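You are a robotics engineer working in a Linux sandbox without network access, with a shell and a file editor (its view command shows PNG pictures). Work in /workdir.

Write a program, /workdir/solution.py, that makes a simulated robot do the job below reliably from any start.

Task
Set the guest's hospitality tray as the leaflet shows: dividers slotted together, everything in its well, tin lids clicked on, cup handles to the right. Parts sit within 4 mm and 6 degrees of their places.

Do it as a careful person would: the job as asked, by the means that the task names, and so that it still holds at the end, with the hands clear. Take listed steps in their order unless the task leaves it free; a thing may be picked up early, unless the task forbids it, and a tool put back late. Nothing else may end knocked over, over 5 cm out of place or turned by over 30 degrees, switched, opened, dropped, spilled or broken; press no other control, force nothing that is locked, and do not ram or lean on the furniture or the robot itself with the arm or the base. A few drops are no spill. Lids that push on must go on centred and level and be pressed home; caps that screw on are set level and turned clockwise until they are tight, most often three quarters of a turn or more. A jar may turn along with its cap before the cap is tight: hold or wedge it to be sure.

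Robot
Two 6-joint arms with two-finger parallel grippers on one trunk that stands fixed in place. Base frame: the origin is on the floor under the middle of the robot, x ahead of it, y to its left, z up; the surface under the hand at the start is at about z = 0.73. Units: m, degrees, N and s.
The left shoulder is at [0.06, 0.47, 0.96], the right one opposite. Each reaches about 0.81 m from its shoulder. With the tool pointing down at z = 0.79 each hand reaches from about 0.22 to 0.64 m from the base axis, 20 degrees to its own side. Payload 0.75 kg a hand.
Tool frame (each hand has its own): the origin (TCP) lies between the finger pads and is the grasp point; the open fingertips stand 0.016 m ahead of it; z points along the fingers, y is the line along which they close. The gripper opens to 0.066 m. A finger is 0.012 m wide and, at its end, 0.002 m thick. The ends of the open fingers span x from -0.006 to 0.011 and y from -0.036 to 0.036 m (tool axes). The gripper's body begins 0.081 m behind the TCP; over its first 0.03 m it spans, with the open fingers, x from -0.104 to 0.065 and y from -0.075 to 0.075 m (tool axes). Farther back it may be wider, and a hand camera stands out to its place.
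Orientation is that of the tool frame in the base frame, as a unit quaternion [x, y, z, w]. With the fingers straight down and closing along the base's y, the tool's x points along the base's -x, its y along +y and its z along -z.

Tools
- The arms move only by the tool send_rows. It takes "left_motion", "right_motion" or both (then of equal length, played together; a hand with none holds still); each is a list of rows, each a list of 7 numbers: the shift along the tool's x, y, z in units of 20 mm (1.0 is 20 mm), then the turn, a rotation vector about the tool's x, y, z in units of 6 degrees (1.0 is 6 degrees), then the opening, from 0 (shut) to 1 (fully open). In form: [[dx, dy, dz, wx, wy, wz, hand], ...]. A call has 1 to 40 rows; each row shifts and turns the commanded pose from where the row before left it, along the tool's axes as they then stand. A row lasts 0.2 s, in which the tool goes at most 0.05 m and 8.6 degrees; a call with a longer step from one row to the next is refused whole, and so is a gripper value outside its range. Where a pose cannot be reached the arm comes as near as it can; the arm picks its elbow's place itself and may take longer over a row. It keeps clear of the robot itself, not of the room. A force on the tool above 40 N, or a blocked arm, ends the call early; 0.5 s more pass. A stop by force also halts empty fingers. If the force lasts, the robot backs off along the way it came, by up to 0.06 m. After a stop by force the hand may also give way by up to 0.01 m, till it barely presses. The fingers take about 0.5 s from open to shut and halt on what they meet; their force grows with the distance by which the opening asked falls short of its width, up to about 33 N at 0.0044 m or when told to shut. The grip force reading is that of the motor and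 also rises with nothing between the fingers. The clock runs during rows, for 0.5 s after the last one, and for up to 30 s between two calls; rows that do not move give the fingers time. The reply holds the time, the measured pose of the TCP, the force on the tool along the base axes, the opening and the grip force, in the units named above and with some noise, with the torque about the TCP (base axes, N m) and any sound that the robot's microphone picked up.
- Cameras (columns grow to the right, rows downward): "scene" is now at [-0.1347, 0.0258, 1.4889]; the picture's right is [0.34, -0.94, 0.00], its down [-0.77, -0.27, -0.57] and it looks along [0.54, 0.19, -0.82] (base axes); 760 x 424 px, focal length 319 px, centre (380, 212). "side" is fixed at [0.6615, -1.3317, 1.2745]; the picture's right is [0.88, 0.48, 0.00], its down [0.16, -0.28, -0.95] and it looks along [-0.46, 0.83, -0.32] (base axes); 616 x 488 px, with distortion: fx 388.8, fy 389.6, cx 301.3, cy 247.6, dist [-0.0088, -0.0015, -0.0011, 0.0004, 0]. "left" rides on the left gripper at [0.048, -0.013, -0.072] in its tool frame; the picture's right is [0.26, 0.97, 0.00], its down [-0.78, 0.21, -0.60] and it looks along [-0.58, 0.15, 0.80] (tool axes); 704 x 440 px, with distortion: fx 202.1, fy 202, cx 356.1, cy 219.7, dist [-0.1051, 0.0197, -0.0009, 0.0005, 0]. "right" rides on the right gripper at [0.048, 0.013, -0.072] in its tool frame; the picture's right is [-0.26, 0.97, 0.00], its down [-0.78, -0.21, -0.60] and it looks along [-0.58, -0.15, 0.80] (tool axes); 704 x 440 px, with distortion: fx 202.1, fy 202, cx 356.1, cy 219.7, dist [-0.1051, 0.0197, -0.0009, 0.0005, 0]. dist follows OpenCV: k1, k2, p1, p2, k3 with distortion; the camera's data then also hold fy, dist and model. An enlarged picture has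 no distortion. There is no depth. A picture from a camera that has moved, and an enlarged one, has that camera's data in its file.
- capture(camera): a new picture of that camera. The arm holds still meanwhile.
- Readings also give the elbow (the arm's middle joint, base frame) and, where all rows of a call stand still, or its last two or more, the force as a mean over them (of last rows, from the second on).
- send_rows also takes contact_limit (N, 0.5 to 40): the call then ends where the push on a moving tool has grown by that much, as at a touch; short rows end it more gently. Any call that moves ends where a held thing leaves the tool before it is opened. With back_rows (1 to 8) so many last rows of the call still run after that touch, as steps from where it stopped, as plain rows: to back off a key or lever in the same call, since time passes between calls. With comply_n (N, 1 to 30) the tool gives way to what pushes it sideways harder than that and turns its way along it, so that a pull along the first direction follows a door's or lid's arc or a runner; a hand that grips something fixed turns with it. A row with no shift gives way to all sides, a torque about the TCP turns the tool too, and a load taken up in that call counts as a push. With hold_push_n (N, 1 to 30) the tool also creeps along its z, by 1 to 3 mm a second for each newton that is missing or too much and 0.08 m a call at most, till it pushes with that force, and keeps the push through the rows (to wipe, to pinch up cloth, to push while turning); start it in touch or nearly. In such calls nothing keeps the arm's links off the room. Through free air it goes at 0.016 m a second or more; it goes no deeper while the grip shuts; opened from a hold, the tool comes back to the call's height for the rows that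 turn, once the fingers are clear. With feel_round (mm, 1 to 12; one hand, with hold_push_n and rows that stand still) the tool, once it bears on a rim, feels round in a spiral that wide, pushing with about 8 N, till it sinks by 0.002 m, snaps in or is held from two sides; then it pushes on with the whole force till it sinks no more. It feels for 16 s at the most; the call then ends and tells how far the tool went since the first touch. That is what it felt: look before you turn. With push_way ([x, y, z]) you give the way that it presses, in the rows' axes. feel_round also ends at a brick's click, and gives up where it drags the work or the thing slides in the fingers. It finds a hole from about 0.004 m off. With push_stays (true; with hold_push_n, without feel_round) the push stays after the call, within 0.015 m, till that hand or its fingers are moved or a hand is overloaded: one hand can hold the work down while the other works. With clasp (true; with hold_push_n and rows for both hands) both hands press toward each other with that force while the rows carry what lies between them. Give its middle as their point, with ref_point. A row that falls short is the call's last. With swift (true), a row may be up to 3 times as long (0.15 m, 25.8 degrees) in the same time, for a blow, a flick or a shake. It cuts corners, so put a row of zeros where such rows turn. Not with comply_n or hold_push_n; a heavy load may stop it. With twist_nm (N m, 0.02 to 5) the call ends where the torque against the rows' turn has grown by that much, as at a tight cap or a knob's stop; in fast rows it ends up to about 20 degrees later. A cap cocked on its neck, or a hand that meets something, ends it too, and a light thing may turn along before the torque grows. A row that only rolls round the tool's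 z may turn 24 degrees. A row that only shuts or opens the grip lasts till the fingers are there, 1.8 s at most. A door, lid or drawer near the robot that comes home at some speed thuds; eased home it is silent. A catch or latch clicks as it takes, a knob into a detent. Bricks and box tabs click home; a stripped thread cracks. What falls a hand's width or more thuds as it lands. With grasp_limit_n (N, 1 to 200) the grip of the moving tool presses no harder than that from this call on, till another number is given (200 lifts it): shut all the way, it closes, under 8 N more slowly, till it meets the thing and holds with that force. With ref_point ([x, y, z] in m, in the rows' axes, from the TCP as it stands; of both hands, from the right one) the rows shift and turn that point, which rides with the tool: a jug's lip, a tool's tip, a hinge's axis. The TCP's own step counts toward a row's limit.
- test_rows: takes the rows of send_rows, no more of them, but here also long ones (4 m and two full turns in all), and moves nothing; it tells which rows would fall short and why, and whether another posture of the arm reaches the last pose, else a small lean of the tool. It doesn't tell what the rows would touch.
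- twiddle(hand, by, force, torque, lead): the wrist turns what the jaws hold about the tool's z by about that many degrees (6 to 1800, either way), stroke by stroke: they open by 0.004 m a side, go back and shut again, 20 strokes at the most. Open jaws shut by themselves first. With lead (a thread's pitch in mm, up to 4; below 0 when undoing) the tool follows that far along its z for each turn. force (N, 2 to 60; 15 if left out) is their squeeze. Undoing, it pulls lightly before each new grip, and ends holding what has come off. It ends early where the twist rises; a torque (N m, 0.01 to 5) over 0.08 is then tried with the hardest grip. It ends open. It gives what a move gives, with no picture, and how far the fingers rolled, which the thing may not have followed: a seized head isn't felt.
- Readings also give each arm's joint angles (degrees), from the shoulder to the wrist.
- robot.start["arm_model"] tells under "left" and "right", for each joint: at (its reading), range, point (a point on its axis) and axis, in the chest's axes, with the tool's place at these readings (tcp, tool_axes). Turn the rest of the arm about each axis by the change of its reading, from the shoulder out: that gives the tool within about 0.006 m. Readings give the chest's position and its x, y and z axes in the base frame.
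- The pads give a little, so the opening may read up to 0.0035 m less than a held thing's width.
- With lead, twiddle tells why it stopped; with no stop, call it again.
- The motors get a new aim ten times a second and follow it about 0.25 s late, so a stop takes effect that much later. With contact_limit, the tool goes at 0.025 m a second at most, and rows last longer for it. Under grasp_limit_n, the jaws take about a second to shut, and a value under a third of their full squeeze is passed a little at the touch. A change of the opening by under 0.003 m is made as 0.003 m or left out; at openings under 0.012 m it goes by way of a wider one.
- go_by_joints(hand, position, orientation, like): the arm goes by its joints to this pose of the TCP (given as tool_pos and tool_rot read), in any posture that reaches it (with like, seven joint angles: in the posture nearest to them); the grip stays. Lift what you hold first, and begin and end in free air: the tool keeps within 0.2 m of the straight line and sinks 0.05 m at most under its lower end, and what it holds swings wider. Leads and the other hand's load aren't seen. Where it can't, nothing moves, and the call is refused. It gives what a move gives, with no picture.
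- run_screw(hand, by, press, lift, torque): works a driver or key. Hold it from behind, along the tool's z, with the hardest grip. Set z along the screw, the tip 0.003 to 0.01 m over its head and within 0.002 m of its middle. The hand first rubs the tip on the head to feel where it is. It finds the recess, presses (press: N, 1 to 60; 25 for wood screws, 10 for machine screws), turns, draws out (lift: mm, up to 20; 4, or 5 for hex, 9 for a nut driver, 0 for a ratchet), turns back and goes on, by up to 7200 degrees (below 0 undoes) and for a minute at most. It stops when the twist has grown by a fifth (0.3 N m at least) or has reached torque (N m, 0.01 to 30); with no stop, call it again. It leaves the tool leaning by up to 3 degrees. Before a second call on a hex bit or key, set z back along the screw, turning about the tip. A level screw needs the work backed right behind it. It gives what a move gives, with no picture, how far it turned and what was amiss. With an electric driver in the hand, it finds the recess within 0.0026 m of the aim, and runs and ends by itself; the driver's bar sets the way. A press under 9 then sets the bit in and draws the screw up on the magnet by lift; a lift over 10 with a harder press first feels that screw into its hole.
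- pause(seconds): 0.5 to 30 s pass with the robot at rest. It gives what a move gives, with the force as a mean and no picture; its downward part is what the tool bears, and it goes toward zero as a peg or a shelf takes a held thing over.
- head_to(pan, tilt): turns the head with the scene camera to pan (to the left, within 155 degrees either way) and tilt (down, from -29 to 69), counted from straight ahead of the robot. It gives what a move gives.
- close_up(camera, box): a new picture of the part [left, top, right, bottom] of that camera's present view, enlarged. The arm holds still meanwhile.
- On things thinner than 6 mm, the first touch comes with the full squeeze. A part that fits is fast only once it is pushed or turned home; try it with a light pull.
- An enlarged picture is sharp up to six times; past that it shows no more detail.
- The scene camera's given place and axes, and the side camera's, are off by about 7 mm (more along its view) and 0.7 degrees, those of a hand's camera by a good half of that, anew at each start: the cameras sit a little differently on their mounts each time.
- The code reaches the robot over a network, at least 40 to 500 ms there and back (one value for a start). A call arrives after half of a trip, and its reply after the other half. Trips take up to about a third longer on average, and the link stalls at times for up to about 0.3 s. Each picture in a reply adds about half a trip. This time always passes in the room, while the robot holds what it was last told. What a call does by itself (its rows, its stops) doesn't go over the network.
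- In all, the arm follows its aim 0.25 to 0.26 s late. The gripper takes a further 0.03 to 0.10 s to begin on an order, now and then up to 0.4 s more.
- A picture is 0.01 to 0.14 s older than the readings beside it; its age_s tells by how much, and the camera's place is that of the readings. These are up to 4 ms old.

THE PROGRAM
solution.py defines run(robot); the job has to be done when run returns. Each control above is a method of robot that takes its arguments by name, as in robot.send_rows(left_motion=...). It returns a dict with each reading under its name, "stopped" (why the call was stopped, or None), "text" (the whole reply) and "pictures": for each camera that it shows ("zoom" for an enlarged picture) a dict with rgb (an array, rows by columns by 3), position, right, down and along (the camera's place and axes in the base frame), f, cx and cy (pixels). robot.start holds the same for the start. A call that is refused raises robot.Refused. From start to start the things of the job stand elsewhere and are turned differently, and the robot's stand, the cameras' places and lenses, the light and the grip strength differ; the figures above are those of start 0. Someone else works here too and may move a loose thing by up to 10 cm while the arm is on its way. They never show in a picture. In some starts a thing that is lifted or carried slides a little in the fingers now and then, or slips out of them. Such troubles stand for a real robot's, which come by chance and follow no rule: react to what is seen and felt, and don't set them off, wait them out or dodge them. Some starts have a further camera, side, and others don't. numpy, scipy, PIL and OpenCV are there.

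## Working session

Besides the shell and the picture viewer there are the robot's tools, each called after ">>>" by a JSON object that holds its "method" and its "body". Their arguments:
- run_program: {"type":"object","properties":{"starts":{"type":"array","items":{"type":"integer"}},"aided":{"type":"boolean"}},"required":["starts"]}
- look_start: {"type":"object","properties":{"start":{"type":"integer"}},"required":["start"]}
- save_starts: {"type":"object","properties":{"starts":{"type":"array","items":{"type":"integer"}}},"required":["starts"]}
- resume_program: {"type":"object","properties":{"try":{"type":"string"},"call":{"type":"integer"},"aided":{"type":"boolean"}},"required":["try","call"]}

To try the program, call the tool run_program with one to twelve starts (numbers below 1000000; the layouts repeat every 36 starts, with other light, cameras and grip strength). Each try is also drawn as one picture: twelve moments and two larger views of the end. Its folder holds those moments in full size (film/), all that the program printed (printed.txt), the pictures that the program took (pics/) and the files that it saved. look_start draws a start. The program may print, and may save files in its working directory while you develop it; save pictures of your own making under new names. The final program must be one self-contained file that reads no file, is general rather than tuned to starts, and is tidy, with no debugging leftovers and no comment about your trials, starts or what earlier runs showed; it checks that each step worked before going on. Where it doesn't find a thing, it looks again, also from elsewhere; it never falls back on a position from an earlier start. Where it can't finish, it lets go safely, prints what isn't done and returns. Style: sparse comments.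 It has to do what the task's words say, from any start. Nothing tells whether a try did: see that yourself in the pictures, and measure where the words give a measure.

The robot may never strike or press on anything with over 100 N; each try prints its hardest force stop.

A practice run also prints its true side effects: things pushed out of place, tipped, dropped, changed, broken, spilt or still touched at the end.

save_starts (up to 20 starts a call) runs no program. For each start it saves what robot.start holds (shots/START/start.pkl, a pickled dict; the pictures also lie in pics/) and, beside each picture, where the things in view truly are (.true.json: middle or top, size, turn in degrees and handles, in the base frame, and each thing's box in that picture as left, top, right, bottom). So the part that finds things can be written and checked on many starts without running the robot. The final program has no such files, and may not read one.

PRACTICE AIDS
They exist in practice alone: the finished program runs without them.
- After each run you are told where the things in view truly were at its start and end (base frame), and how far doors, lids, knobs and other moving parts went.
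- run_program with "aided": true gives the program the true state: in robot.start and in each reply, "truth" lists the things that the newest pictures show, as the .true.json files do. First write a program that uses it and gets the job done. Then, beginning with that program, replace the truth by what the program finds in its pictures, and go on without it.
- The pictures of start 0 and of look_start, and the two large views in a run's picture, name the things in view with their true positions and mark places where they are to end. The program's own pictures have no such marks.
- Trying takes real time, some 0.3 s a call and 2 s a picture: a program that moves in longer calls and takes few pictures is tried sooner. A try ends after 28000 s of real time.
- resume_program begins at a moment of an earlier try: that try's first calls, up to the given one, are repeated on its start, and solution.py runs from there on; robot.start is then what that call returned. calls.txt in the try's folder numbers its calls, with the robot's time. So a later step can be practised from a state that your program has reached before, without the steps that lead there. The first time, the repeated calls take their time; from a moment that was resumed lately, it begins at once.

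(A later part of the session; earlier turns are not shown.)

```bash
cd /workdir; cat src/20_view.py; cat exp/look.py; cat tools/fits.py
```

```text
class View:
    """A picture with its camera model and its edge images."""

    def __init__(self, pic):
        self.rgb = np.ascontiguousarray(pic["rgb"])
        self.h, self.w = self.rgb.shape[:2]
        self.f = np.array([pic["f"], pic.get("fy", pic["f"])], float)
        self.c = np.array([pic["cx"], pic["cy"]], float) - 0.5
        self.dist = np.array(pic["dist"], float) if pic.get("dist") is not None else None
        self.told = pose(pic["position"], square(np.array([pic["right"], pic["down"], pic["along"]], float).T))
        self.T = self.told
        self.blind = np.zeros((self.h, self.w), np.uint8)
        self.grad = None
        self.maps = {}

    def pixels(self, P):
        """Points in the camera's frame to pixels."""
        z = np.maximum(P[..., 2:], 1e-3)
        xy = P[..., :2] / z
        if self.dist is not None:
            k1, k2, p1, p2, k3 = self.dist
            xy = xy * np.minimum(1, 3.2 / np.maximum(np.linalg.norm(xy, axis=-1, keepdims=True), 1e-9))
            x, y = xy[..., 0], xy[..., 1]
            r = x * x + y * y
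            g = 1 + r * (k1 + r * (k2 + r * k3))
            xy = np.stack([x * g + 2 * p1 * x * y + p2 * (r + 2 * x * x), y * g + p1 * (r + 2 * y * y) + 2 * p2 * x * y], -1)
        return xy * self.f + self.c

    def project(self, P):
        return self.pixels(apply(inv(self.T), P))

    def rays(self, uv):
        """Pixels to directions in the camera's frame."""
        want = (np.asarray(uv, float) - self.c) / self.f
        d = np.concatenate([want, np.ones(want.shape[:-1] + (1,))], -1)
        if self.dist is not None:
            for _ in range(25):
                d[..., :2] += 0.9 * (want - (self.pixels(d) - self.c) / self.f)
        return d

    def on_plane(self, uv, z):
        d = self.rays(uv) @ self.T[:3, :3].T
        return self.T[:3, 3] + d * ((z - self.T[2, 3]) / np.minimum(d[..., 2:], -1e-6))

    def inside(self, uv, margin=2):
        return (uv[..., 0] >= margin) & (uv[..., 0] < self.w - 1 - margin) & (uv[..., 1] >= margin) & (uv[..., 1] < self.h - 1 - margin)

    def clear(self, uv, mask=None, margin=3):
        """Which pixels are in the picture and not hidden."""
        ok = self.inside(uv, margin)
        u, v = np.where(ok[..., None], np.rint(uv), 0).astype(int).reshape(-1, 2).T
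        return ok & ((self.blind if mask is None else mask)[v, u] == 0).reshape(ok.shape)

    def box(self, uv, margin, most=4.0):
        """The part of the picture to enlarge in order to see these pixels."""
        lo, hi = (np.clip(v, 0, (self.w, self.h)) for v in (uv.min(0) - margin, uv.max(0) + margin))
        size = np.array([self.w, self.h])
        half = size / 2 * np.clip(((hi - lo) / size).max(), 1 / most, 1)
        middle = np.clip((lo + hi) / 2, half, size - half)
        return [int(v) for v in (*(middle - half), *(middle + half))]

    def part(self, P, margin):
        """The part of the picture around points given in the camera's frame."""
        uv = self.pixels(P)
        lo = np.clip(uv.min(0) - margin, 0, (self.w - 24, self.h - 24)).astype(int)
        hi = np.clip(uv.max(0) + margin, lo + 24, (self.w, self.h)).astype(int)
        part = copy.copy(self)
        part.rgb, part.blind = (np.ascontiguousarray(a[lo[1]:hi[1], lo[0]:hi[0]]) for a in (self.rgb, self.blind))
        part.c, (part.w, part.h), part.grad, part.maps = self.c - lo, hi - lo, None, {}
        return part

    def cover(self, mask, P, grow=0):
        """Paints the hull of points (camera frame) into a mask."""
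        P = P[P[:, 2] > 0.004]
        if len(P) < 3:
            return
        hull = cv2.convexHull(np.clip(self.pixels(P), -4000, 4000).astype(np.int32))
        cv2.fillConvexPoly(mask, hull, 1)
        if grow > 0:
            cv2.polylines(mask, [hull], True, 1, 2 * int(grow) + 1)

    def gradients(self):
        if self.grad is None:
            x = np.sqrt(self.rgb.astype(np.float32) + 6) * 16
            mix = np.array([[0.33, 0.4, 0.27], [0.9, -0.9, 0], [0.4, 0.4, -0.8]], np.float32)
            x = cv2.GaussianBlur(cv2.transform(x, mix), (0, 0), 0.8)
            self.grad = [cv2.Scharr(x, cv2.CV_32F, 1, 0, scale=1 / 32), cv2.Scharr(x, cv2.CV_32F, 0, 1, scale=1 / 32)]
            self.noise = max(0.35, float(np.median(np.linalg.norm(self.grad[0][::3, ::3], axis=-1))))
        return self.grad

    def edge_maps(self, blur):
        """How much of an edge there is near each pixel, for eight directions."""
        if 0 not in self.maps:
            gx, gy = self.gradients()
            xx, xy, yy = (cv2.GaussianBlur((a * b).sum(-1), (0, 0), 0.8) for a, b in ((gx, gx), (gx, gy), (gy, gy)))
            maps = []
            for a in np.arange(8) * np.pi / 8:
                c, s = np.float32(np.cos(a)), np.float32(np.sin(a))
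                along = np.sqrt(np.maximum(c * c * xx + 2 * c * s * xy + s * s * yy, 0))
                across = np.sqrt(np.maximum(s * s * xx - 2 * c * s * xy + c * c * yy, 0))
                e = np.maximum(along - 1.7 * across - 0.5 * self.noise, 0)
                maps.append(e / (e + 2.0 * self.noise + 1.0))
            self.maps[0] = maps
        if blur not in self.maps:
            k = np.ones((2 * int(blur * 0.6) + 1,) * 2, np.uint8)
            self.maps[blur] = np.array([cv2.GaussianBlur(cv2.dilate(m, k), (0, 0), blur * 0.7) for m in self.maps[0]])
        return self.maps[blur]

    def edges(self, uv, n, reach):
        """Offset along n from each pixel to the edge that best matches it, and that edge's weight."""
        gx, gy = self.gradients()
        s = np.arange(-reach - 0.5, reach + 0.6, 0.5)
        t = np.stack([-n[:, 1], n[:, 0]], -1)
        nx, ny = n[:, 0, None, None], n[:, 1, None, None]
        ax = ay = 0
        for k in (-1.3, 0, 1.3):
            at = (uv[:, None] + k * t[:, None] + s[None, :, None] * n[:, None]).astype(np.float32)
            ax = ax + cv2.remap(gx, at, None, cv2.INTER_CUBIC, borderMode=cv2.BORDER_REPLICATE) / 3
            ay = ay + cv2.remap(gy, at, None, cv2.INTER_CUBIC, borderMode=cv2.BORDER_REPLICATE) / 3
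        e = np.linalg.norm(ax * nx + ay * ny, axis=-1)
        across = np.linalg.norm(ay * nx - ax * ny, axis=-1)[:, 1:-1]
        lo, mid, hi = e[:, :-2], e[:, 1:-1], e[:, 2:]
        peak = (mid >= lo) & (mid > hi) & (mid > 1.5 * self.noise) & (across < 0.55 * mid + 0.3 * self.noise)
        strength = mid / (mid + 3 * self.noise + 2)
        score = peak * strength ** 2 * np.exp(-(s[1:-1] / (0.8 * reach)) ** 2)
        i, j = np.arange(len(uv)), score.argmax(1)
        curve = np.minimum(lo[i, j] - 2 * mid[i, j] + hi[i, j], -1e-6)
        offset = s[j + 1] + np.clip(0.25 * (lo[i, j] - hi[i, j]) / curve, -0.3, 0.3)
        return offset, (score[i, j] > 0) * strength[i, j]


class Fit:
    """Where a shape is, in a frame of the caller's choice, with its covariance and how well it matched."""

    def __init__(self, T, cov, hits):
        self.T, self.cov, self.shown, self.count = T, cov, len(hits), int(np.sum(hits))
        self.match = self.count / max(self.shown, 1)

    def good(self, match=0.55, count=25):
        return self.match >= match and self.count >= count


def sample(shape, T, view, C, mask, step):
    """The visible edge points of a shape at T for a camera at C: pixels, normals, and their change with a nudge."""
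    to_cam = inv(C) @ T
    P, t = shape.outline(inv(to_cam)[:3, 3], step)
    Pc = apply(to_cam, P)
    uv = view.pixels(Pc)
    ok = view.clear(uv, mask) & (Pc[:, 2] > 0.01)
    P, t, Pc, uv = P[ok], t[ok] @ to_cam[:3, :3].T, Pc[ok], uv[ok]
    D = np.stack([view.pixels(Pc + 1e-5 * C[k, :3]) - uv for k in range(3)], -1) / 1e-5
    d = unit(view.pixels(Pc + 1e-5 * t) - uv)
    J = np.concatenate([D, np.cross((P @ T[:3, :3].T)[:, None], D)], -1)
    return uv, np.stack([-d[:, 1], d[:, 0]], -1), J


def step_for(shape, T, view, C, pixels):
    return max(0.4 * MM, pixels * max(norm(T[:3, 3] - C[:3, 3]), 0.07) / view.f[0], shape.size / 150)


def search(shape, T, cov, view, C, mask, keep=3):
    """Coarse search for the poses within cov that lie on most edges."""
    rng = np.random.default_rng(1)
    uv, n, J = sample(shape, T, view, C, mask, step_for(shape, T, view, C, 4))
    if len(uv) < 10:
        return [T]
    pick = rng.permutation(len(uv))[:220]
    uv, n, J = uv[pick], n[pick], J[pick]
    way = np.rint(np.arctan2(n[:, 1], n[:, 0]) / (np.pi / 8)).astype(int) % 8
    L = np.linalg.cholesky(cov)
    B = (J @ L).reshape(-1, 6)
    size, axes = np.linalg.eigh(B.T @ B / len(uv))
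    size = np.sqrt(np.maximum(size, 1e-9))
    L, B = L @ axes, (B @ axes).astype(np.float32)

    def score(x, blur):
        p = uv.astype(np.float32) + (x.astype(np.float32) @ B.T).reshape(len(x), -1, 2) + 0.5
        u, v = np.clip(p[..., 0], 0, view.w - 1).astype(np.int32), np.clip(p[..., 1], 0, view.h - 1).astype(np.int32)
        return view.edge_maps(blur)[way, v, u].mean(1) - 0.006 * (x * x).sum(1)

    x = rng.normal(size=(3000, 6)) * np.where(size > 0.4 * size.max(), 1.4, 0.7)
    seeds = None
    for blur in [b for b in (8, 4, 2) if b < size.max() * 0.7] + [1]:
        for _ in range(2):
            order = np.argsort(-score(x, blur))
            seeds = x[order[:1]]
            for i in order[1:400]:
                if len(seeds) < 12 and np.linalg.norm((seeds - x[i]) * size, axis=1).min() > 1.5 * blur:
                    seeds = np.vstack([seeds, x[i]])
            x = np.repeat(seeds, 1500 // len(seeds), 0)
            x = np.vstack([seeds, x + rng.normal(size=x.shape) * np.minimum(0.6 * blur / size, 0.6) * rng.random((len(x), 1))])
    far = [s for i, s in enumerate(seeds) if all(norm((s - o) * size) > 3 for o in seeds[:i])]
    return [nudge(T, L @ s) for s in far[:keep]]


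def refine(shape, T, prior, cov, sights, reaches=(5, 3, 2, 2)):
    """Pulls a shape's edges onto those of one or more pictures; sights are (view, camera pose, mask)."""
    P = np.linalg.inv(cov)
    for reach in reaches:
        A, r, w = [], [], []
        for view, C, mask in sights:
            uv, n, J = sample(shape, T, view, C, mask, step_for(shape, T, view, C, 3))
            if len(uv):
                offset, weight = view.edges(uv, n, reach)
                A.append(np.einsum("ni,nij->nj", n, J))
                r.append(offset)
                w.append(weight)
        if not A:
            return Fit(prior, cov, [])
        A, r, w = np.vstack(A), np.concatenate(r), np.concatenate(w)
        # Neighbouring edge points share their errors, so many of them count for less than their number.
        worth = 1 / (0.25 * (2 + len(r) / 40))
        d, off = np.zeros(6), gap(T, prior)
        for scale in (0.6, 0.4, 0.3, 0.25, 0.25):
            k = w / (1 + ((r - A @ d) / (scale * reach)) ** 2) ** 2 * worth
            info = A.T @ (A * k[:, None])
            d = np.linalg.solve(info + P, A.T @ (k * r) - P @ off)
        T = nudge(T, d)
    return Fit(T, np.linalg.inv(info + P), (w > 0) & (np.abs(r - A @ d) < 1.0))


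def locate(shape, prior, cov, sights, keep=3):
    """Search in the first picture, then refine in all."""
    P = np.linalg.inv(cov)
    fits = [refine(shape, T, prior, cov, sights) for T in search(shape, prior, cov, *sights[0], keep=keep)]
    return max(fits, key=lambda f: f.match - 0.003 * gap(f.T, prior) @ P @ gap(f.T, prior))
exec(open('exp/fallen.py').read().split("if __name__")[0])
def crop(run,n,xy,half=130,k=1.5,label='',things=True):
    v,w=case(run,n)
    c=v.project(np.array([*xy,TABLE+0.02])).astype(int).clip(half,(v.w-half,v.h-half))
    part=v.part(apply(inv(v.T),[v.on_plane(c+d,TABLE) for d in (-half,half)]),0)
    items=[(t.shape,t.T,v.T,None) for t in w.things if things and t.seat is None and t.kind.ring and norm(t.middle[:2]-xy)<0.15]
    im=overlay(part,items,k=k); cv2.putText(im,f'{run} {n} {label}',(4,14),0,0.45,(255,255,0)); return im
import sys,cv2,glob,numpy as np
d=sorted(glob.glob('/workdir/runs/*_start%s'%sys.argv[1]))[-1] if sys.argv[1].isdigit() else '/workdir/runs/'+sys.argv[1]
ims=[cv2.imread(f'{d}/fit{n}.jpg') for n in sys.argv[2:]]
rows=[[]]
for i in ims:
    if sum(j.shape[1] for j in rows[-1])+i.shape[1]>1500 and rows[-1]: rows.append([])
    rows[-1].append(i)
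R=[np.hstack([np.pad(i,((0,max(j.shape[0] for j in r)-i.shape[0]),(0,0),(0,0))) for i in r]) for r in rows]
w=max(r.shape[1] for r in R)
cv2.imwrite('/workdir/view/a.png',np.vstack([np.pad(r,((0,0),(0,w-r.shape[1]),(0,0))) for r in R]))
```

```bash
cd /workdir; sed -n 1,330p src/80_job.py
```

```text
def next_try(misses, loose):
    """Where a well most likely is, given the spots where its part did not go in."""
    grid = np.array([(x, y) for x in np.arange(-3, 3.1, 0.2) for y in np.arange(-3, 3.1, 0.2)]) * MM

    def enters(spots):
        return 1 / (1 + np.exp((np.linalg.norm(grid[:, None] - spots, axis=-1) - loose) / (0.25 * MM)))

    chance = np.exp(-(grid ** 2).sum(1) / (2 * (0.7 * MM) ** 2)) * (1 - 0.8 * enters(np.array(misses))).prod(1)
    return grid[(chance @ enters(grid)).argmax()]


class Job:
    def __init__(self, robot):
        self.link = Link(robot)
        self.world = World(self.link)
        self.grasps = {grip: Grasps(kind, grip) for kind in KINDS.values() for grip in kind.standing + kind.lying}
        self.parked, self.acquainted, self.upset, self.tries, self.home = set(), set(), True, 0, None
        self.failures, self.chance = [], np.random.default_rng(0)

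    # Getting about

    def travel(self, arm, T, floor=0.0):
        load = apply(arm.hold, arm.held.shape.skin) if arm.held else None
        self.parked.discard(arm)
        arm.sweep(route(arm, T, self.world.obstacles(), load, floor))

    def approach(self, arm, T):
        """Takes the empty hand to T. Loose things may have been moved, so it passes over those near its way and looks first."""
        way = np.linspace(arm.pose[:2, 3], T[:2, 3], 20)
        tops = [t.top for t in self.world.loose() if np.linalg.norm(way - t.T[:2, 3], axis=1).min() < 0.13 + t.shape.radius]
        floor = max(tops, default=0) + 0.03
        if floor > T[2, 3] + 0.005:
            self.travel(arm, arm.truly(arm.within_reach(raised(T, floor - T[2, 3])[None])[0]), floor)
            self.glance(arm)
        self.travel(arm, T)

    def park(self, arm):
        if arm not in self.parked:
            side = np.sign(arm.chain.base[1])
            self.travel(arm, pose(arm.chain.base + (0.2, 0.23 * side, 0.07), hand_down(0.5 * side)), TABLE + 0.25)
            self.parked.add(arm)

    def ready(self, arm):
        """Gives the room to one arm. On its first turn it learns its errors by looking at the tray from several sides."""
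        for other in self.link.arms:
            if other is not arm:
                self.park(other)
        if arm not in self.acquainted:
            tray = self.world.tray
            inward = unit((tray.T[:3, 3] - arm.chain.base) * (1, 1, 0))
            way = np.arctan2(inward[1], inward[0])
            for turn, back, height, lean in ((0, 0.2, 0.22, 0), (55, 0.14, 0.2, 15), (-55, 0.14, 0.13, 0)):
                yaw = way + turn * DEG
                T = pose(tray.T[:3, 3] - back * np.array([np.cos(yaw), np.sin(yaw), 0]) + UP * height, hand_down(yaw, lean * DEG))
                T = self.hover(arm, arm.truly(arm.within_reach(T[None])[0]), 0, 0.03)
                self.travel(arm, T)
                if self.world.observe(arm, tray, [arm.picture()], 0.55):
                    self.acquainted.add(arm)
            if arm not in self.acquainted:
                raise Trouble(f"the {arm.name} camera does not show the tray")
        return arm

    def hover(self, arm, T, least, margin=9 * MM):
        """The lowest pose above T at which the hand and its load keep well off everything."""
        q = arm.within_reach(lifted([T] * 40, least + np.arange(40) * 5 * MM))
        load = apply(arm.hold, arm.held.shape.skin) if arm.held else None
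        clear = self.world.obstacles().clearance(arm, q, max(arm.width, arm.opening * SPAN), load)
        return arm.truly(q[np.minimum(clear, margin).argmax()])

    def view(self, arm, point, yaws=np.arange(0, 360, 30) * DEG, distances=(0.125, 0.15, 0.19, 0.24, 0.3)):
        """Takes the hand to where its camera looks at a point, along one of these directions."""
        poses, costs = [], []
        for yaw, lean, far in ((a, b * DEG, c) for a in yaws for b in (0, 15, 30, 45) for c in distances):
            R = hand_down(yaw, lean)
            poses.append(pose(point - R @ apply(arm.mount, (0, 0, far)), R))
            costs.append(far * 30 + abs(lean - 15 * DEG) * 3)
        costs = np.array(costs) + rate(arm, np.array(poses), self.world.obstacles(), SPAN, 0, 8 * MM)
        if not np.isfinite(costs.min()):
            raise Stuck(f"the {arm.name} camera cannot get a view")
        arm.opening = 1.0
        self.approach(arm, poses[costs.argmin()])

    # Choosing

    def pick_costs(self, arm, thing, grip, T):
        grasps = self.grasps[grip]
        poses = T @ turns(thing.kind.round)[None] @ grasps.take[:, None]
        return grasps.cost[:, None] + rate(arm, poses, self.world.obstacles(thing), grip.before, 0.03)

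    def lay_costs(self, arm, saucer, grip, hold, slot):
        poses = np.array([laying(hold, tilts, slot.hides)[[0, -4, -1]] for tilts in TILTS])
        poses = self.world.goal(slot) @ slot.turns[:, None, None] @ poses
        return rate(arm, poses, self.world.obstacles(saucer), grip.after, 0.03).max(-1) + (((TILTS - 9 * DEG) / (18 * DEG, 6 * DEG)) ** 2).sum(1)

    def put_costs(self, arm, thing, grip, keeps, slot):
        if thing.shape is SAUCER:
            kinds, index = np.unique(keeps, axis=0, return_inverse=True)
            return np.array([self.lay_costs(arm, thing, grip, inv(keep), slot).ravel() for keep in kinds])[index.ravel()]
        poses = self.world.goal(slot) @ slot.turns[None] @ keeps[:, None]
        cost = rate(arm, poses, self.world.obstacles(thing), grip.after, slot.depth + 0.012)
        if slot.kind.shape is LID:
            cost += 10 * np.exp((arm.joints(poses)[..., 1] - arm.chain.high[1] + 5 * DEG).clip(max=0.2) / (1.5 * DEG))
        return cost

    def choose(self, thing, T, slot):
        """The best way to take a thing at T to a slot: cost, arm, grip, and the grasp as taken and held."""
        grips, best = thing.kind.lying if tilt_of(T) > 20 * DEG else thing.kind.standing, (np.inf,)
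        for arm, grip in ((arm, grip) for arm in self.link.arms for grip in grips):
            grasps, picks = self.grasps[grip], self.pick_costs(arm, thing, grip, T)
            rows = np.flatnonzero(np.isfinite(picks).any(1))
            if len(rows):
                costs = picks[rows].min(1) + self.put_costs(arm, thing, grip, grasps.keep[rows], slot).min(1)
                failed = sum(a is arm and any(norm((B - C)[:2, 3]) < 0.02 for C in (T, self.world.goal(slot))) for a, B in self.failures)
                costs += failed * self.chance.uniform(8, 14, len(rows))
                row = rows[costs.argmin()]
                turn = turns(thing.kind.round)[picks[row].argmin()]
                if costs.min() < best[0]:
                    best = costs.min(), arm, grip, turn @ grasps.take[row], turn @ grasps.keep[row]
        return best

    def free_places(self, thing, rank, count, apart=0.0):
        """The best places on the table for a thing; rank(places, their room) is lowest for these."""
        world, places = self.world, []
        grid = np.array([(x, y, TABLE) for x in np.arange(0.28, 0.7, 0.03) for y in np.arange(-0.6, 0.61, 0.03)
                         if cv2.pointPolygonTest(world.ground, (x, y), True) > 0.01])
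        obstacles = world.obstacles(thing)
        obstacles.boxes = obstacles.boxes[1:]
        room = obstacles.distance(grid + UP * 0.005) - thing.shape.radius
        grid, room = grid[room > 0.02], room[room > 0.02]
        for p in grid[np.argsort(rank(grid, room))]:
            if len(places) < count and all(norm(p - other) > apart for other in places):
                places.append(p)
        return [Slot(thing.kind.name, *apply(inv(world.tray.T), p) / MM, 2) for p in places]

    def on_the_rim(self, divider):
        """Where a divider can lie on the tray's rim, with room for a finger under its upper edge."""
        world, stops = self.world, []
        for x, y, yaw in ((x, y, a * DEG) for x in (-120, -60, 0, 60) for y in (-106.3, 106.3) for a in (0, 180)):
            stop = Slot(divider.kind.name, x, y, RIM + 2, 2, yaw)
            stop.seat, stop.hides = stop.seat @ pose(R=rot((np.copysign(np.pi / 2, divider.T[2, 1]), 0, 0))) @ pose(-UP * 0.017), 0.0
            if world.obstacles(divider, world.tray).distance(apply(world.goal(stop), divider.shape.skin)).min() > 0.008:
                stops.append(stop)
        return stops

    def stopovers(self, thing, slot):
        """Where a thing can be set down in order to be taken again in another way."""
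        if isinstance(thing.shape, Divider) and tilt_of(thing.T) > 20 * DEG:
            return self.on_the_rim(thing)
        if isinstance(thing.shape, Divider):
            stop = copy.copy(slot)
            stop.seat = slot.seat @ flat(0, 0, 0, np.pi)
            return [stop] if thing.shape.slot_up else []
        world = self.world
        stops = [Slot(thing.kind.name, x, y, FLOOR, FOAM - FLOOR) for x, y, r in WELLS["saucer"] + WELLS["bottle"][1:] if r * MM > thing.shape.profile[0, 0] * MM]
        stops += self.free_places(thing, lambda P, room: np.max([np.linalg.norm(P - arm.chain.base, axis=1) for arm in self.link.arms], 0), 6)
        return [stop for stop in stops if all(t is thing or t is world.tray or not overlap(Thing(thing.kind, world.goal(stop), None), t) for t in world.things)]

    def plan(self, thing, slot):
        """The best way for a thing: its cost, the thing, its next stop, and how it is to be taken."""
        cost, *how = self.choose(thing, thing.T, slot)
        best = cost, thing, slot, *how
        for stop in self.stopovers(thing, slot) if cost > 12 else []:
            first, *how = self.choose(thing, thing.T, stop)
            if first + 4 < best[0]:
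                cost = first + 4 + self.choose(thing, self.world.goal(stop), slot)[0]
                if cost < best[0]:
                    best = cost, thing, stop, *how
        return best

    def right(self, thing):
        """A plan that stands a fallen thing on the table, or else lays it so that this can be done next."""
        world, best = self.world, (np.inf,)
        shoulder = min(self.link.arms, key=lambda arm: self.pick_costs(arm, thing, thing.kind.lying[0], thing.T).min()).chain.base
        stops = self.free_places(thing, lambda P, room: np.abs(np.linalg.norm(P - shoulder, axis=1) - 0.48) - 3 * room, 6, 0.08)
        for stop in stops:
            stop.turns = turns(True)
            cost, *how = self.choose(thing, thing.T, stop)
            best = min(best, (cost, thing, stop, *how), key=lambda way: way[0])
        for stop, yaw in [(stop, a * DEG) for stop in stops[:3] for a in range(0, 360, 30)] if best[0] > 18 else []:
            T, lying = resting(thing.shape, rot((0, 0, yaw)) @ thing.T[:3, :3], *world.goal(stop)[:3, 3]), copy.copy(stop)
            lying.seat, lying.turns = inv(world.tray.T) @ T, turns(thing.kind.round)
            then = self.choose(thing, T, stop)[0]
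            if then + 4 < best[0]:
                cost, *how = self.choose(thing, thing.T, lying)
                best = min(best, (cost + then, thing, lying, *how), key=lambda way: way[0])
        return best

    def make_room(self, thing, slot):
        """A plan that sets aside a loose thing which keeps the hands from this one."""
        world, ends = self.world, np.array([thing.middle, self.world.goal(slot)[:3, 3]])

        def apart(P):
            return np.linalg.norm((P[..., None, :] - ends)[..., :2], axis=-1).min(-1)

        def helps(other, T):
            place, other.T = other.T, T
            cost, other.T = self.plan(thing, slot)[0], place
            return np.isfinite(cost)

        others = [t for t in world.loose() if t is not thing and t.kind.ring and t.shape is not SAUCER and apart(t.middle) < 0.25]
        for other in sorted(others, key=lambda t: apart(t.middle) - t.shape.height):
            if helps(other, raised(other.T, -1)):
                for stop in self.free_places(other, lambda P, room: 0.05 * np.linalg.norm(P - other.middle, axis=1) - room + (apart(P) < 0.16), 40):
                    cost, *how = self.choose(other, other.T, stop)
                    if cost < 12 and helps(other, world.goal(stop)):
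                        return cost, other, stop, *how
        raise Trouble(f"the {slot.kind.name} is out of reach")

    # Looking

    def look(self, arm, thing, margin=8):
        """Measures a standing thing in a close-up of the hand's camera."""
        view = arm.enlarged(thing.points, margin)
        if not self.world.observe(arm, thing, [view]):
            self.world.forget(thing)
            raise Trouble(f"the {thing.kind.name} is not where it was")
        view.T = arm.pose @ arm.mount
        return view

    def glance(self, arm):
        moved = self.tries < 5 and self.world.glance(arm)
        if moved:
            raise Trouble(f"the {moved.kind.name} has been moved")

    def look_down(self, arm, slot):
        """Measures the held thing and the place where it is to go."""
        world, thing = self.world, arm.held
        thing.hidden = slot.hides and slot.hides + world.goal(slot)[2, 3] - (arm.pose @ arm.hold)[2, 3]
        views = [arm.picture(), arm.enlarged(apply(arm.pose @ arm.hold, thing.shape.skin), 20)]
        if not self.holding(arm) or not world.observe_hold(arm, views[::-1]) and thing.hidden <= 0:
            raise Trouble(f"the {thing.kind.name} is not to be seen in the fingers")
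        seen = world.observe(arm, world.tray, views) or not slot.on_tray
        if not seen or isinstance(thing.shape, Divider):
            if not world.observe_from_head(arm) and not seen:
                raise Trouble("the tray is not where it was")
        if slot.base:
            world.observe(arm, slot.base.thing, views[::-1])

    def find_slot(self, arm, divider):
        """Looks at a divider from the side, to tell by its slot which way round it stands."""
        shape = divider.shape
        for _ in range(2):
            notch = apply(divider.T, (shape.slot * MM, 0, 0.02))
            self.view(arm, notch, yaw_of(divider.T) + np.array([90, -90, 70, -70, 110, -110]) * DEG)
            views = [arm.picture(), arm.enlarged(notch[None], 70)]
            if self.world.observe(arm, divider, views, 0.4):
                sight = self.world.sights(divider, views[1:], arm.pose @ arm.mount, divider.cov)
                cov = turned(spread(np.array([2.5, 0.5, 0.7]), 0.1), divider.T[:3, :3])
                if locate(shape.notch(), divider.T, cov, sight).good(0.35, 8):
                    return
            divider.T = divider.T @ flat(0, 0, 0, np.pi)
        raise Trouble(f"the slot of the {divider.kind.name} is not to be seen")

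    def find_handle(self, arm, cup):
        """Looks at a cup from the side, to tell which way its handle points."""
        cup.cov = cup.cov + turned(spread(0, np.array([0, 0, 8])), cup.T[:3, :3])
        for sides in ((90, -90, 120, -120, 150, -150), (30, -30, 60, -60), (0, 180, 165, -165)):
            self.view(arm, cup.middle, yaw_of(cup.T) + np.array(sides) * DEG)
            view = self.look(arm, cup, 45)
            trial = copy.copy(cup)
            support = face_handle(trial, *masked(view, view.T, cup.shape, cup.T, in_front(self.world.things, cup, view.T[:3, 3]), 0.025))
            if support > (0.2 if norm(gap(trial.T, cup.T)[3:]) < 5 * DEG or self.tries > 3 else 0.28):
                cup.T = trial.T
                return self.look(arm, cup)
        raise Trouble("the cup's handle is not to be seen")

    def find_attitude(self, arm, thing):
        """Looks from close by at a fallen thing, which the head may have mistaken."""
        world = self.world
        self.view(arm, thing.middle, distances=np.clip(1.9 * thing.shape.size, 0.17, 0.3) * np.array([1, 1.2, 1.45]))
        view = arm.enlarged(thing.points, 45)
        if not (thing.kind.ring and world.observe(arm, thing, [view], 0.66)):
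            others, spot = [t for t in world.things if t is not thing], (*thing.middle[:2], thing.points[:, 2].min())
            if thing.kind.ring:
                found, rating = fit_fallen(unexplained(view, others), thing.kind, others, *spot)
            else:
                found, rating = fit_board(view, thing.kind, others, *spot, world.holders())
            if rating > 0.45:
                thing.T, thing.cov = found.T, found.cov
            if not world.observe(arm, thing, [view]):
                world.things, world.phantoms = others, world.phantoms + [thing]
                raise Trouble(f"what looked like the {thing.kind.name} is something else")

    def search(self, kind):
        """Looks over the table with the hands' cameras for a thing that the head does not see, first where it was last."""
        world, last = self.world, [t.middle[:2] for t in self.world.lost if t.kind is kind][-1:]
        spots = np.array([(0.35, 0.11), (0.35, 0.31), (0.35, 0.51), (0.6, 0.51), (0.7, 0.31), (0.55, 0.31), (0.55, 0.11)])
        side = np.sign(last[0][1]) if last else 1
        for spot in [*last, *spots * (1, side), *spots * (1, -side)]:
            point, area = np.r_[spot, TABLE], spot + [[-0.17], [0.17]]
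            arm = self.ready(self.nearer_arm(point))
            with contextlib.suppress(Stuck):
                self.view(arm, point, distances=(0.3, 0.36))
                view = arm.enlarged(point + corners((-0.13, -0.13, 0), (0.13, 0.13, 0.05)))
                world.find(view, area)
                if last and norm(spot - last[0]) < 0.2:
                    world.find_lost(view, area)
            if world.spare(kind):
                return
        raise Trouble(f"no {kind.name} is to be seen")

    # Handling

    def holding(self, arm):
        return arm.held and -0.006 < arm.width - arm.held.grip.width < 0.005 and arm.width > 0.0004

    def pick(self, arm, thing, grip, take, keep):
        kind, thing.grip = thing.kind, grip
        self.ready(arm)
        arm.opening = grip.before / SPAN
        tips = apply(thing.T @ take, [(x * MM, y * grip.before / 2, 0.0167) for x in (-2, 8) for y in (-1, 1)])
        across = (thing.T @ keep)[:3, 1]
        back = -(thing.T @ take)[:3, 2] if grip.scoops else unit(UP - across * across[2])
        depth = 0.011 if grip.scoops else (apply(thing.T, kind.shape.skin) @ back).max() - (tips @ back).min()
        before = pose(back * (depth + 0.004))
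        self.approach(arm, self.hover(arm, before @ thing.T @ take, 0.014))
        self.look(arm, thing, 25)
        self.glance(arm)
        arm.straight(before @ thing.T @ take, 0.02)
        self.look(arm, thing)
        self.lower(arm, thing.T @ take, pose(PAD), (0.8, 0.5, 0.7, 1.2, 2, 1.2), 0.007, back)
        arm.relax()
        arm.grip(0, grip.force)
        about_pads = carry(inv(keep)[:3, 3] - PAD)
        arm.held, arm.hold, thing.seat, thing.hidden, self.home = thing, inv(keep), None, 0.0, (thing.T, arm.pose)
        arm.hold_cov = about_pads @ spread(np.array([1.0, 0.5, 1.0]), np.array([1, 1.5, 1])) @ about_pads.T * (6 if grip.scoops else 1)
        thing.shape = kind.shape
        arm.play.fade(0.5)
```

```bash
cd /workdir; sed -n 330,620p src/80_job.py
```

```text
        arm.play.fade(0.5)
        if self.holding(arm) or grip.scoops:
            low, turned_low = (apply(thing.T @ T, kind.shape.skin)[:, 2].min() for T in (np.eye(4), take @ inv(keep)))
            arm.straight(raised(arm.pose, 0.024 + low - turned_low), 0.013)
        if not self.holding(arm):
            raise Trouble(f"the fingers did not get the {kind.name}")
        if not self.world.observe_hold(arm, [arm.enlarged(apply(arm.pose @ arm.hold, kind.shape.skin), 20)]):
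            raise Trouble(f"the {kind.name} is not to be seen in the fingers")

    def lower(self, arm, T, point, allowed, stride, back=UP):
        """Comes down to T through free air, step by step."""
        height = (arm.pose - T)[:3, 3] @ back
        for left in np.linspace(height, 0, int(max(height, 0) / stride) + 2)[1:]:
            arm.step(arm.q + arm.correction(pose(back * left) @ T, point, allowed)[0])
        arm.settle(T, point, allowed, 4)

    def sink(self, arm, T, allowed):
        """Lets the held thing down to T, or until it bears on something."""
        stalled = 0
        while stalled < 3:
            left = arm.pose[2, 3] - T[2, 3]
            if left < -0.0015 or left < 0.0008 and stalled:
                break
            if stalled == 2:
                arm.push(5)
            else:
                arm.step(arm.q + arm.correction(raised(T, left - 0.003), arm.hold, allowed)[0], free=False)
            stalled = stalled + 1 if arm.pose[2, 3] - T[2, 3] > left - 0.0012 else 0

    def press(self, arm):
        """Presses the held lid home, till no gap shows under its rim."""
        lid = arm.held
        lid.shape, lid.hidden = LID_ON_TIN, 0.0
        arm.grip(0, 40)
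        for force in (9, 14, 19)[min(self.tries - 1, 2):]:
            arm.push(force)
            arm.relax()
            view = arm.enlarged(apply(arm.pose @ arm.hold, LID.skin), 30)
            if self.world.observe_hold(arm, [view]) and not self.world.gapes(lid, view):
                break

    def put(self, arm, slot):
        world, thing, kind = self.world, arm.held, slot.kind
        self.ready(arm)
        if kind.shape is SAUCER:
            return self.lay(arm, slot)
        costs = self.put_costs(arm, thing, thing.grip, inv(arm.hold)[None], slot)[0]
        if not np.isfinite(costs.min()):
            raise Stuck(f"the {kind.name} cannot be put down as it is held")
        turn, shift, misses = slot.turns[costs.argmin()], np.zeros(3), []

        def aim(height):
            return pose(shift + UP * height) @ world.goal(slot) @ turn @ inv(arm.hold)

        self.travel(arm, self.hover(arm, aim(0), slot.depth + 0.014))
        self.look_down(arm, slot)
        loose = kind.loose / MM if slot.on_tray else 5
        allowed = (0.6, 0.25, 0.8, 1, 0.3, 0.08) if isinstance(thing.shape, Divider) else (0.3 * loose, 0.3 * loose, 0.8, 1, 1, 2)
        for attempt in range(8):
            arm.straight(aim(slot.depth + 0.007), 0.02, attempt == 0)
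            self.lower(arm, aim(slot.depth + 0.004), arm.hold, np.multiply(allowed, 2), 0.004)
            self.look_down(arm, slot)
            self.lower(arm, aim(slot.depth + 0.0012), arm.hold, allowed, 0.004)
            self.sink(arm, aim(0), allowed)
            arm.relax()
            with arm.strained():
                self.look_down(arm, slot)
                miss = gap(thing.T, world.goal(slot) @ turn)
            if miss[2] < slot.entered:
                if slot.needs_press:
                    with contextlib.suppress(Trouble):
                        self.press(arm)
                self.let_go(arm, 0.0 if slot.needs_press else slot.hides)
                return self.inspect(arm, thing, slot)
            misses.append(miss[:2])
            shift[:2] = next_try(misses, kind.loose)
        raise Stuck(f"the {kind.name} does not go in")

    def lay(self, arm, slot):
        """Lays the held saucer into its well."""
        world, saucer = self.world, arm.held

        def hold():
            x, y, _ = apply(inv(arm.hold), PAD)
            return arm.hold @ flat(0, 0, 0, np.arctan2(-y, -x))

        costs = self.lay_costs(arm, saucer, saucer.grip, hold(), slot)
        if not np.isfinite(costs.min()):
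            raise Stuck("the saucer cannot be put down as it is held")
        turn, tilt = np.unravel_index(costs.argmin(), costs.shape)

        def path():
            return world.goal(slot) @ slot.turns[turn] @ laying(hold(), TILTS[tilt], slot.hides)

        self.travel(arm, self.hover(arm, path()[0], 0.03))
        self.look_down(arm, slot)
        arm.straight(raised(path()[0], 0.028), 0.02)
        self.look_down(arm, slot)
        self.lower(arm, raised(path()[0], 0.0005), arm.hold, (0.5, 0.5, 0.7, 1.5, 1.5, 2), 0.007)
        poses = path()[1:]
        self.let_go(arm, slot.hides)
        for T in poses:
            arm.step(arm.q + arm.correction(T, pose(PAD), (0.6, 0.6, 0.6, 2, 2, 2))[0], free=False)
        saucer.T, saucer.cov = world.goal(slot), spread(np.array([2, 2, 2]), np.array([3, 3, 1]))
        self.inspect(arm, saucer, slot)

    def shove(self, arm, saucer, slot):
        """Slides a saucer that rides on the edge of its well, with the shut fingers in its recess."""
        world = self.world
        miss = (world.goal(slot) - saucer.T)[:3, 3] * (1, 1, 0)
        ahead, tip = unit(miss - UP * (miss @ saucer.T[:3, 2]) / saucer.T[2, 2]), pose((0.003, 0, 0.0166))
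        poses = np.array([pose(apply(saucer.T, (0, 0, 0.0084) + saucer.T[:3, :3].T @ ahead * 0.012), hand_down(yaw, lean)) @ inv(tip)
                          for yaw in np.arange(0, 360, 15) * DEG for lean in (0, 15 * DEG)])
        costs = rate(arm, poses, world.obstacles(saucer), 0, 0.03) + 3 * np.abs(poses[:, :3, 0] @ ahead) + 10 * (1 + poses[:, 2, 2])
        if not np.isfinite(costs.min()):
            raise Trouble("the saucer is out of reach")
        start = inv(saucer.T) @ poses[costs.argmin()]
        arm.opening = 0.0
        self.travel(arm, self.hover(arm, saucer.T @ start, 0.02))
        self.look(arm, saucer)
        self.lower(arm, saucer.T @ start, tip, (0.8, 0.8, 0.4, 2, 2, 3), 0.007)
        start, way = arm.pose, 0.0075 + norm(miss)
        for far in np.linspace(0, way, int(way / 0.003) + 2)[1:]:
            arm.step(arm.q + arm.correction(pose(ahead * far) @ start, tip, (0.6, 0.6, 0.4, 2, 2, 3))[0], free=False)
        arm.straight(pose(ahead * (way - 0.004)) @ start, free=False)
        saucer.T, saucer.cov = world.goal(slot), spread(np.array([2, 2, 2]), np.array([3, 3, 1]))
        self.inspect(arm, saucer, slot)

    def let_go(self, arm, hidden):
        thing = arm.held
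        thing.T = arm.pose @ arm.hold
        arm.grip(thing.grip.after)
        arm.held, thing.cov, thing.hidden = None, spread(np.array([0.8, 0.8, 1]), np.array([1, 1, 0.5])), hidden
        arm.play.fade(0.5)

    def put_back(self, arm):
        """Sets the held thing down where it was taken."""
        thing, (place, taken) = arm.held, self.home
        poses = np.array([place @ inv(arm.hold), taken])
        costs = rate(arm, poses, self.world.obstacles(), thing.grip.after, 0.02)
        T = poses[int(not np.isfinite(costs[0]))]
        self.travel(arm, self.hover(arm, T, 0.025))
        self.lower(arm, raised(T, 0.01), arm.hold, (0.6, 0.4, 0.8, 1, 1, 1), 0.007)
        self.set_down(arm, T)

    def set_down(self, arm, T):
        self.sink(arm, raised(T, -0.002), (0.6, 0.4, 0.8, 1, 1, 1))
        arm.relax()
        self.let_go(arm, 0.0)
        arm.straight(raised(arm.pose, 0.03), 0.016)

    def inspect(self, arm, thing, slot):
        """Lifts the empty hand off a thing and sees whether that sits in its slot."""
        world = self.world
        thing.seat = inv(world.tray.T) @ thing.T if slot.on_tray else None
        world.tray.cov = world.tray.cov + spread(np.array([0.4, 0.4, 0]), np.array([0, 0, 0.1]))
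        arm.straight(raised(arm.pose, 0.03), 0.016)
        self.judge(arm, thing, slot)

    def judge(self, arm, thing, slot):
        world = self.world
        world.observe(arm, world.tray, [arm.picture()])
        if slot.needs_press:
            thing.shape, thing.hidden = LID_ON_TIN, 0.0
            self.view(arm, thing.T[:3, 3], yaw_of(world.tray.T) + np.array([60, 90, 120, -60, -90, -120]) * DEG, (0.125, 0.15, 0.19))
            if world.gapes(thing, self.look(arm, thing)):
                return
            thing, slot = world.join(thing, slot)
        self.look(arm, thing)
        if thing.shape is CUP and slot.on_tray:
            self.find_handle(arm, thing)
        if slot.holds(inv(world.tray.T) @ thing.T):
            slot.thing = thing

    # The whole job

    def nearer_arm(self, point):
        return min(self.link.arms, key=lambda arm: norm(point - arm.chain.base) + 0.1 * (arm in self.parked))

    def fill(self, slot):
        """Takes a thing to its slot, or to a stopover on its way there."""
        world, things = self.world, self.world.spare(slot.kind)
        for arm in self.link.arms:
            if arm.held:
                return self.noting(arm, world.goal(slot), self.put, slot) if arm.held in things else self.put_back(arm)
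        ends = np.array([world.goal(slot)[:3, 3], *(t.middle for t in things)])
        in_the_way = [t for t in world.loose() if np.linalg.norm((ends - t.middle)[:, :2], axis=1).min() < t.shape.size / 2 + slot.kind.shape.radius]
        fallen = max((t for t in in_the_way if t.fallen and t.kind.ring), key=lambda t: t.top, default=None)
        if fallen and fallen not in things and slot.tries < 5:
            return self.move(fallen, None)
        if not things:
            slot.tries += 2
            return self.search(slot.kind)
        for thing in things:
            arm = self.nearer_arm(thing.middle)
            if thing.seat is not None and (slot.holds(thing.seat) or slot.needs_press and norm((thing.seat - slot.seat)[:3, 3]) < 0.012):
                self.view(self.ready(arm), thing.middle)
                self.judge(arm, thing, slot)
                if slot.thing or slot not in world.slots:
                    return
            if thing.shape is SAUCER and norm((thing.T - world.goal(slot))[:2, 3]) < 0.02 and slot.tries % 3:
                return self.shove(self.ready(arm), thing, slot)
        things = [t for t in things if t is fallen or t.seat is not None and norm((t.seat - slot.seat)[:2, 3]) < 0.03] or things
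        self.move(min(things, key=lambda t: self.choose(t, t.T, slot)[0] if things[1:] else 0), slot)

    def move(self, thing, slot):
        """Takes a thing towards a slot or, with none given, stands it on the table."""
        arm = self.nearer_arm(apply(thing.T, (getattr(thing.shape, "slot", 0) * MM, 0, 0)))
        if thing.fallen:
            self.find_attitude(self.ready(arm), thing)
        elif thing.seat is None and isinstance(thing.shape, Divider):
            self.find_slot(self.ready(arm), thing)
        if thing.seat is None and thing.shape is CUP:
            self.find_handle(self.ready(arm), thing)
        way = self.plan(thing, slot) if slot else (np.inf,)
        if way[0] > 12 and thing.kind.ring and (thing.fallen or not slot):
            way = min(way, self.right(thing), key=lambda way: way[0] + 5 * (way[2:3] != (slot,)))
        if not np.isfinite(way[0]) and not slot:
            raise Trouble(f"the {thing.kind.name} is out of reach")
        _, thing, target, arm, *how = way if np.isfinite(way[0]) else self.make_room(thing, slot)
        self.noting(arm, thing.T, self.pick, thing, *how)
        self.noting(arm, self.world.goal(target), self.put, target)

    def noting(self, arm, place, step, *arguments):
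        """Does a step and, if it gets stuck, keeps in mind to try another way."""
        try:
            step(arm, *arguments)
        except Stuck:
            self.failures.append((arm, place))
            raise

    def recover(self, unload):
        """Gets the hands clear and looks at everything anew."""
        for arm in self.link.arms:
            if arm.held and not self.holding(arm):
                arm.held.T = arm.pose @ arm.hold
                self.world.forget(arm.held)
                arm.held = None
            if arm not in self.parked:
                if not arm.held:
                    arm.grip(arm.width + 0.006)
                arm.straight(raised(arm.pose, 0.04), 0.02, False)
            if arm.held and unload:
                self.put_back(arm)
            self.park(arm)
        if self.world.head is None:
            self.link.call("head_to", pan=0, tilt=52)
        self.world.survey()
        self.upset = None

    def attempted(self, step, *arguments):
        try:
            step(*arguments)
            return True
        except (Trouble, self.link.robot.Refused, ValueError, cv2.error) as trouble:
            print(f"Looking again: {trouble}.")
            self.upset = trouble
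            return False

    def work(self):
        """Sets the tray, always working on the first open slot, and tells what could not be done."""
        slots, checked = self.world.slots, False
        while True:
            unload = checked or isinstance(self.upset, Stuck) or self.tries % 3 == 0
            if self.upset and not any(self.attempted(self.recover, unload) for _ in range(4)):
                break
            todo = [slot for slot in slots if slot.thing is None and slot.tries < 9 and (slot.base is None or slot.base.thing)]
            if todo:
                todo[0].tries = self.tries = todo[0].tries + 1
                self.attempted(self.fill, todo[0])
            elif checked:
                break
            else:
                self.upset = True
            checked = not todo
        for arm in self.link.arms:
            if arm.held:
                self.attempted(self.set_down, arm, pose((*arm.pose[:2, 3], TABLE), arm.pose[:3, :3]))
        return [slot.kind.name for slot in slots if slot.thing is None]


def run(robot):
    undone = Job(robot).work()
    print("Not done: " + ", ".join(undone) if undone else "The tray is set.")
```

```bash
cd /workdir; sed -n 1,150p src/50_find.py; python tools/fits.py 042_start13 199 200 201 202
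```

```text
AREA = np.array([(0.2, -0.66), (0.84, 0.72)])


def tint(rgb):
    """Colour without brightness: red against green, and both against blue."""
    rgb = np.asarray(rgb, np.float32)
    r, g, b = np.moveaxis(rgb, -1, 0)
    return np.stack([r - g, (r + g) / 2 - b], -1) / (rgb.max(-1)[..., None] + 10)


def woody(rgb):
    return np.exp(-(np.linalg.norm(tint(rgb) - WOOD, axis=-1) / 0.22) ** 4)


class Overhead:
    """A picture redrawn as from above; it is true for what lies at height z."""

    def __init__(self, view, z, cell, area=AREA):
        self.origin, self.cell = area[0], cell
        X, Y = np.meshgrid(*(np.arange(a, b, cell) for a, b in area.T), indexing="ij")
        P = apply(inv(view.T), np.stack([X, Y, 0 * X + z], -1))
        uv = view.pixels(P)
        self.seen = view.clear(uv) & (P[..., 2] > 0.02)
        blur = max(0.3, 0.35 * cell * view.f[0] / (view.T[2, 3] - z) * 0.7)
        self.rgb = cv2.remap(cv2.GaussianBlur(view.rgb, (0, 0), blur), uv.astype(np.float32), None, cv2.INTER_LINEAR, borderMode=cv2.BORDER_REPLICATE)

    def grain(self):
        """The edges' directions, as two layers: the cosine and the sine of twice their angle."""
        x = np.sqrt(self.rgb.astype(np.float32) + 6) * 16
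        x = cv2.GaussianBlur(cv2.transform(x, np.array([[0.33, 0.4, 0.27], [0.9, -0.9, 0], [0.4, 0.4, -0.8]], np.float32)), (0, 0), 0.7)
        gx, gy = (cv2.Scharr(x, cv2.CV_32F, *d, scale=1 / 32) for d in ((0, 1), (1, 0)))
        xx, xy, yy = ((a * b).sum(-1) for a, b in ((gx, gx), (gx, gy), (gy, gy)))
        scale = self.seen / (xx + yy + 12)
        return [((yy - xx) * scale).astype(np.float32), (-2 * xy * scale).astype(np.float32)]

    def response(self, layer, P, weights):
        P = P.clip(-0.3, 0.3)
        n = int(np.abs(P[:, :2]).max() / self.cell) + 2
        kernel = np.zeros((2 * n + 1,) * 2, np.float32)
        np.add.at(kernel, tuple(np.rint(P[:, :2] / self.cell).astype(int).T + n), weights)
        return cv2.filter2D(layer, -1, kernel, borderType=cv2.BORDER_CONSTANT)

    def edge_response(self, grain, P, t):
        a = 2 * np.arctan2(t[:, 1], t[:, 0])
        return self.response(grain[0], P, np.cos(a) / len(a)) + self.response(grain[1], P, np.sin(a) / len(a))

    def peaks(self, score, yaws, count, apart, least):
        """The best places (x, y, yaw) of score(yaw), a map like this one."""
        best, way = np.full(self.seen.shape, -9, np.float32), np.zeros(self.seen.shape)
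        for yaw in yaws:
            s = score(yaw)
            way[s > best] = yaw
            best = np.maximum(best, s)
        found = []
        while len(found) < count and best.max() > least:
            i, j = np.unravel_index(best.argmax(), best.shape)
            found.append((*(self.origin + np.array([i, j]) * self.cell), way[i, j]))
            cv2.circle(best, (int(j), int(i)), int(apart / self.cell), -9, -1)
        return found


def patch(x0, x1, y0, y1, weight):
    """Rows of x, y and weight that fill a rectangle given in mm."""
    P = np.array([(x, y) for x in np.arange(x0, x1, 1.9) for y in np.arange(y0, y1, 1.9)]) * MM
    return np.c_[P, np.full(len(P), weight / len(P))]


def stencil_peaks(top, layer, stencil, yaws, count):
    layer = (layer * top.seen).astype(np.float32)
    return top.peaks(lambda yaw: top.response(layer, stencil[:, :2] @ turn_z(yaw)[:2, :2].T, stencil[:, 2]), yaws, count, 0.03, 0.2)


def masked(view, C, shape, T, others, margin=0.012):
    """A sight of the part of a picture around a shape, with what the other things hide of it blanked out."""
    seen = apply(inv(C) @ T, shape.skin)
    far = max(np.median(seen[:, 2]), 0.05)
    part = view.part(seen[seen[:, 2] > min(0.01, seen[:, 2].max() - 1e-6)], 10 + margin * view.f[0] / far)
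    mask = part.blind.copy()
    for other_shape, other in others:
        for hull in other_shape.hulls:
            P = apply(inv(C) @ other, hull)
            part.cover(mask, P, 1.5 + 0.0012 * view.f[0] / max(np.median(P[:, 2]), 0.05))
    return part, C, mask


def in_front(things, thing, eye):
    """The things that may hide this one from the eye."""
    def far(t):
        return norm(t.middle[:2] - eye[:2])

    def before(t):
        if thing.kind.name == "tray":
            return True
        if t.kind.name == "tray":
            return not overlap(thing, t) and behind_box(apply(inv(t.T) @ thing.T, thing.shape.skin), apply(inv(t.T), eye), *t.shape.skin[[0, -1]]).any()
        for a, b, sign in ((t, thing, 1), (thing, t, -1)):
            if isinstance(a.shape, Divider) and not isinstance(b.shape, Divider):
                return sign * np.prod(apply(inv(a.T), [eye, b.middle])[:, 1]) < 0
        if norm(t.middle[:2] - thing.middle[:2]) < max(t.shape.radius, thing.shape.radius) and not isinstance(t.shape, Divider):
            return t.middle[2] > thing.middle[2]
        return far(t) < far(thing) or isinstance(t.shape, Divider)

    return [(t.shape, t.T) for t in things if t is not thing and before(t)]


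def colour_error(thing, view, C, mask):
    """How far the colour that a thing shows is from that of its kind."""
    eye = apply(inv(thing.T), C[:3, 3]) / MM
    P = ring(*thing.kind.ring, 2.0)[0]
    uv = view.pixels(apply(inv(C) @ thing.T, P[~thing.shape.hides(P, eye)] * MM))
    u, v = np.rint(uv[view.clear(uv, mask)]).astype(int).T
    if len(u) < 4:
        return 1.0
    rgb = view.rgb[v, u]
    dull = thing.kind.colour == WHITE and np.median(rgb) < 0.9 * np.median(view.rgb)
    return float(np.percentile(np.linalg.norm(tint(rgb) - thing.kind.colour, axis=1), 40)) + dull


def face_handle(cup, view, C, mask):
    """Turns a cup to where the picture shows its handle, and tells how well it shows."""
    def support(yaw):
        T = inv(C) @ cup.T @ flat(0, 0, 0, yaw)
        P, t = cup.shape.handle(inv(T)[:3, 3] / MM, 1.5)
        uv, ahead = (view.pixels(apply(T, Q * MM)) for Q in (P, P + 0.1 * t))
        ok = view.clear(uv, mask)
        if not ok.any():
            return 0.0
        offset, weight = view.edges(uv[ok], unit(ahead - uv)[ok, ::-1] * (-1, 1), 2)
        return (weight * np.exp(-offset ** 2 / 2)).sum() / (ok.sum() + 25)

    best, yaw = max((support(yaw), yaw) for yaw in np.arange(360) * DEG)
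    cup.T = cup.T @ flat(0, 0, 0, yaw)
    return best


def seam(view, C, mask, lid):
    """How dark a band runs under a lid's rim: the gap that it leaves till it has clicked. It is 1 if the place does not show."""
    eye = apply(inv(lid.T), C[:3, 3])
    a, z = np.meshgrid(np.arctan2(eye[1], eye[0]) + np.linspace(-50, 50, 80) * DEG, np.arange(-4.5, 3.1, 0.2))
    uv = view.pixels(apply(inv(C) @ lid.T, np.stack([24.05 * np.cos(a), 24.05 * np.sin(a), z], -1) * MM))
    shown = view.clear(uv, mask).all(0)
    if shown.sum() < 20:
        return 1.0
    light = cv2.remap(view.rgb.sum(-1, np.float32), uv[:, shown].astype(np.float32), None, cv2.INTER_LINEAR)
    light = np.lib.stride_tricks.sliding_window_view(np.median(light / np.median(light, 0), 1), 5).max(1)
    return float((np.minimum(np.maximum.accumulate(light), np.maximum.accumulate(light[::-1])[::-1]) - light).max())


def find_tray(view, things):[ WARN:0@0.006] global loadsave.cpp:275 findDecoder imread_('/workdir/runs/042_start13/fit199.jpg'): can't open/read file: check file path/integrity
Traceback (most recent call last):
  File "/workdir/tools/fits.py", line 6, in <module>
    if sum(j.shape[1] for j in rows[-1])+i.shape[1]>1500 and rows[-1]: rows.append([])
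                                         ^^^^^^^
AttributeError: 'NoneType' object has no attribute 'shape'
```

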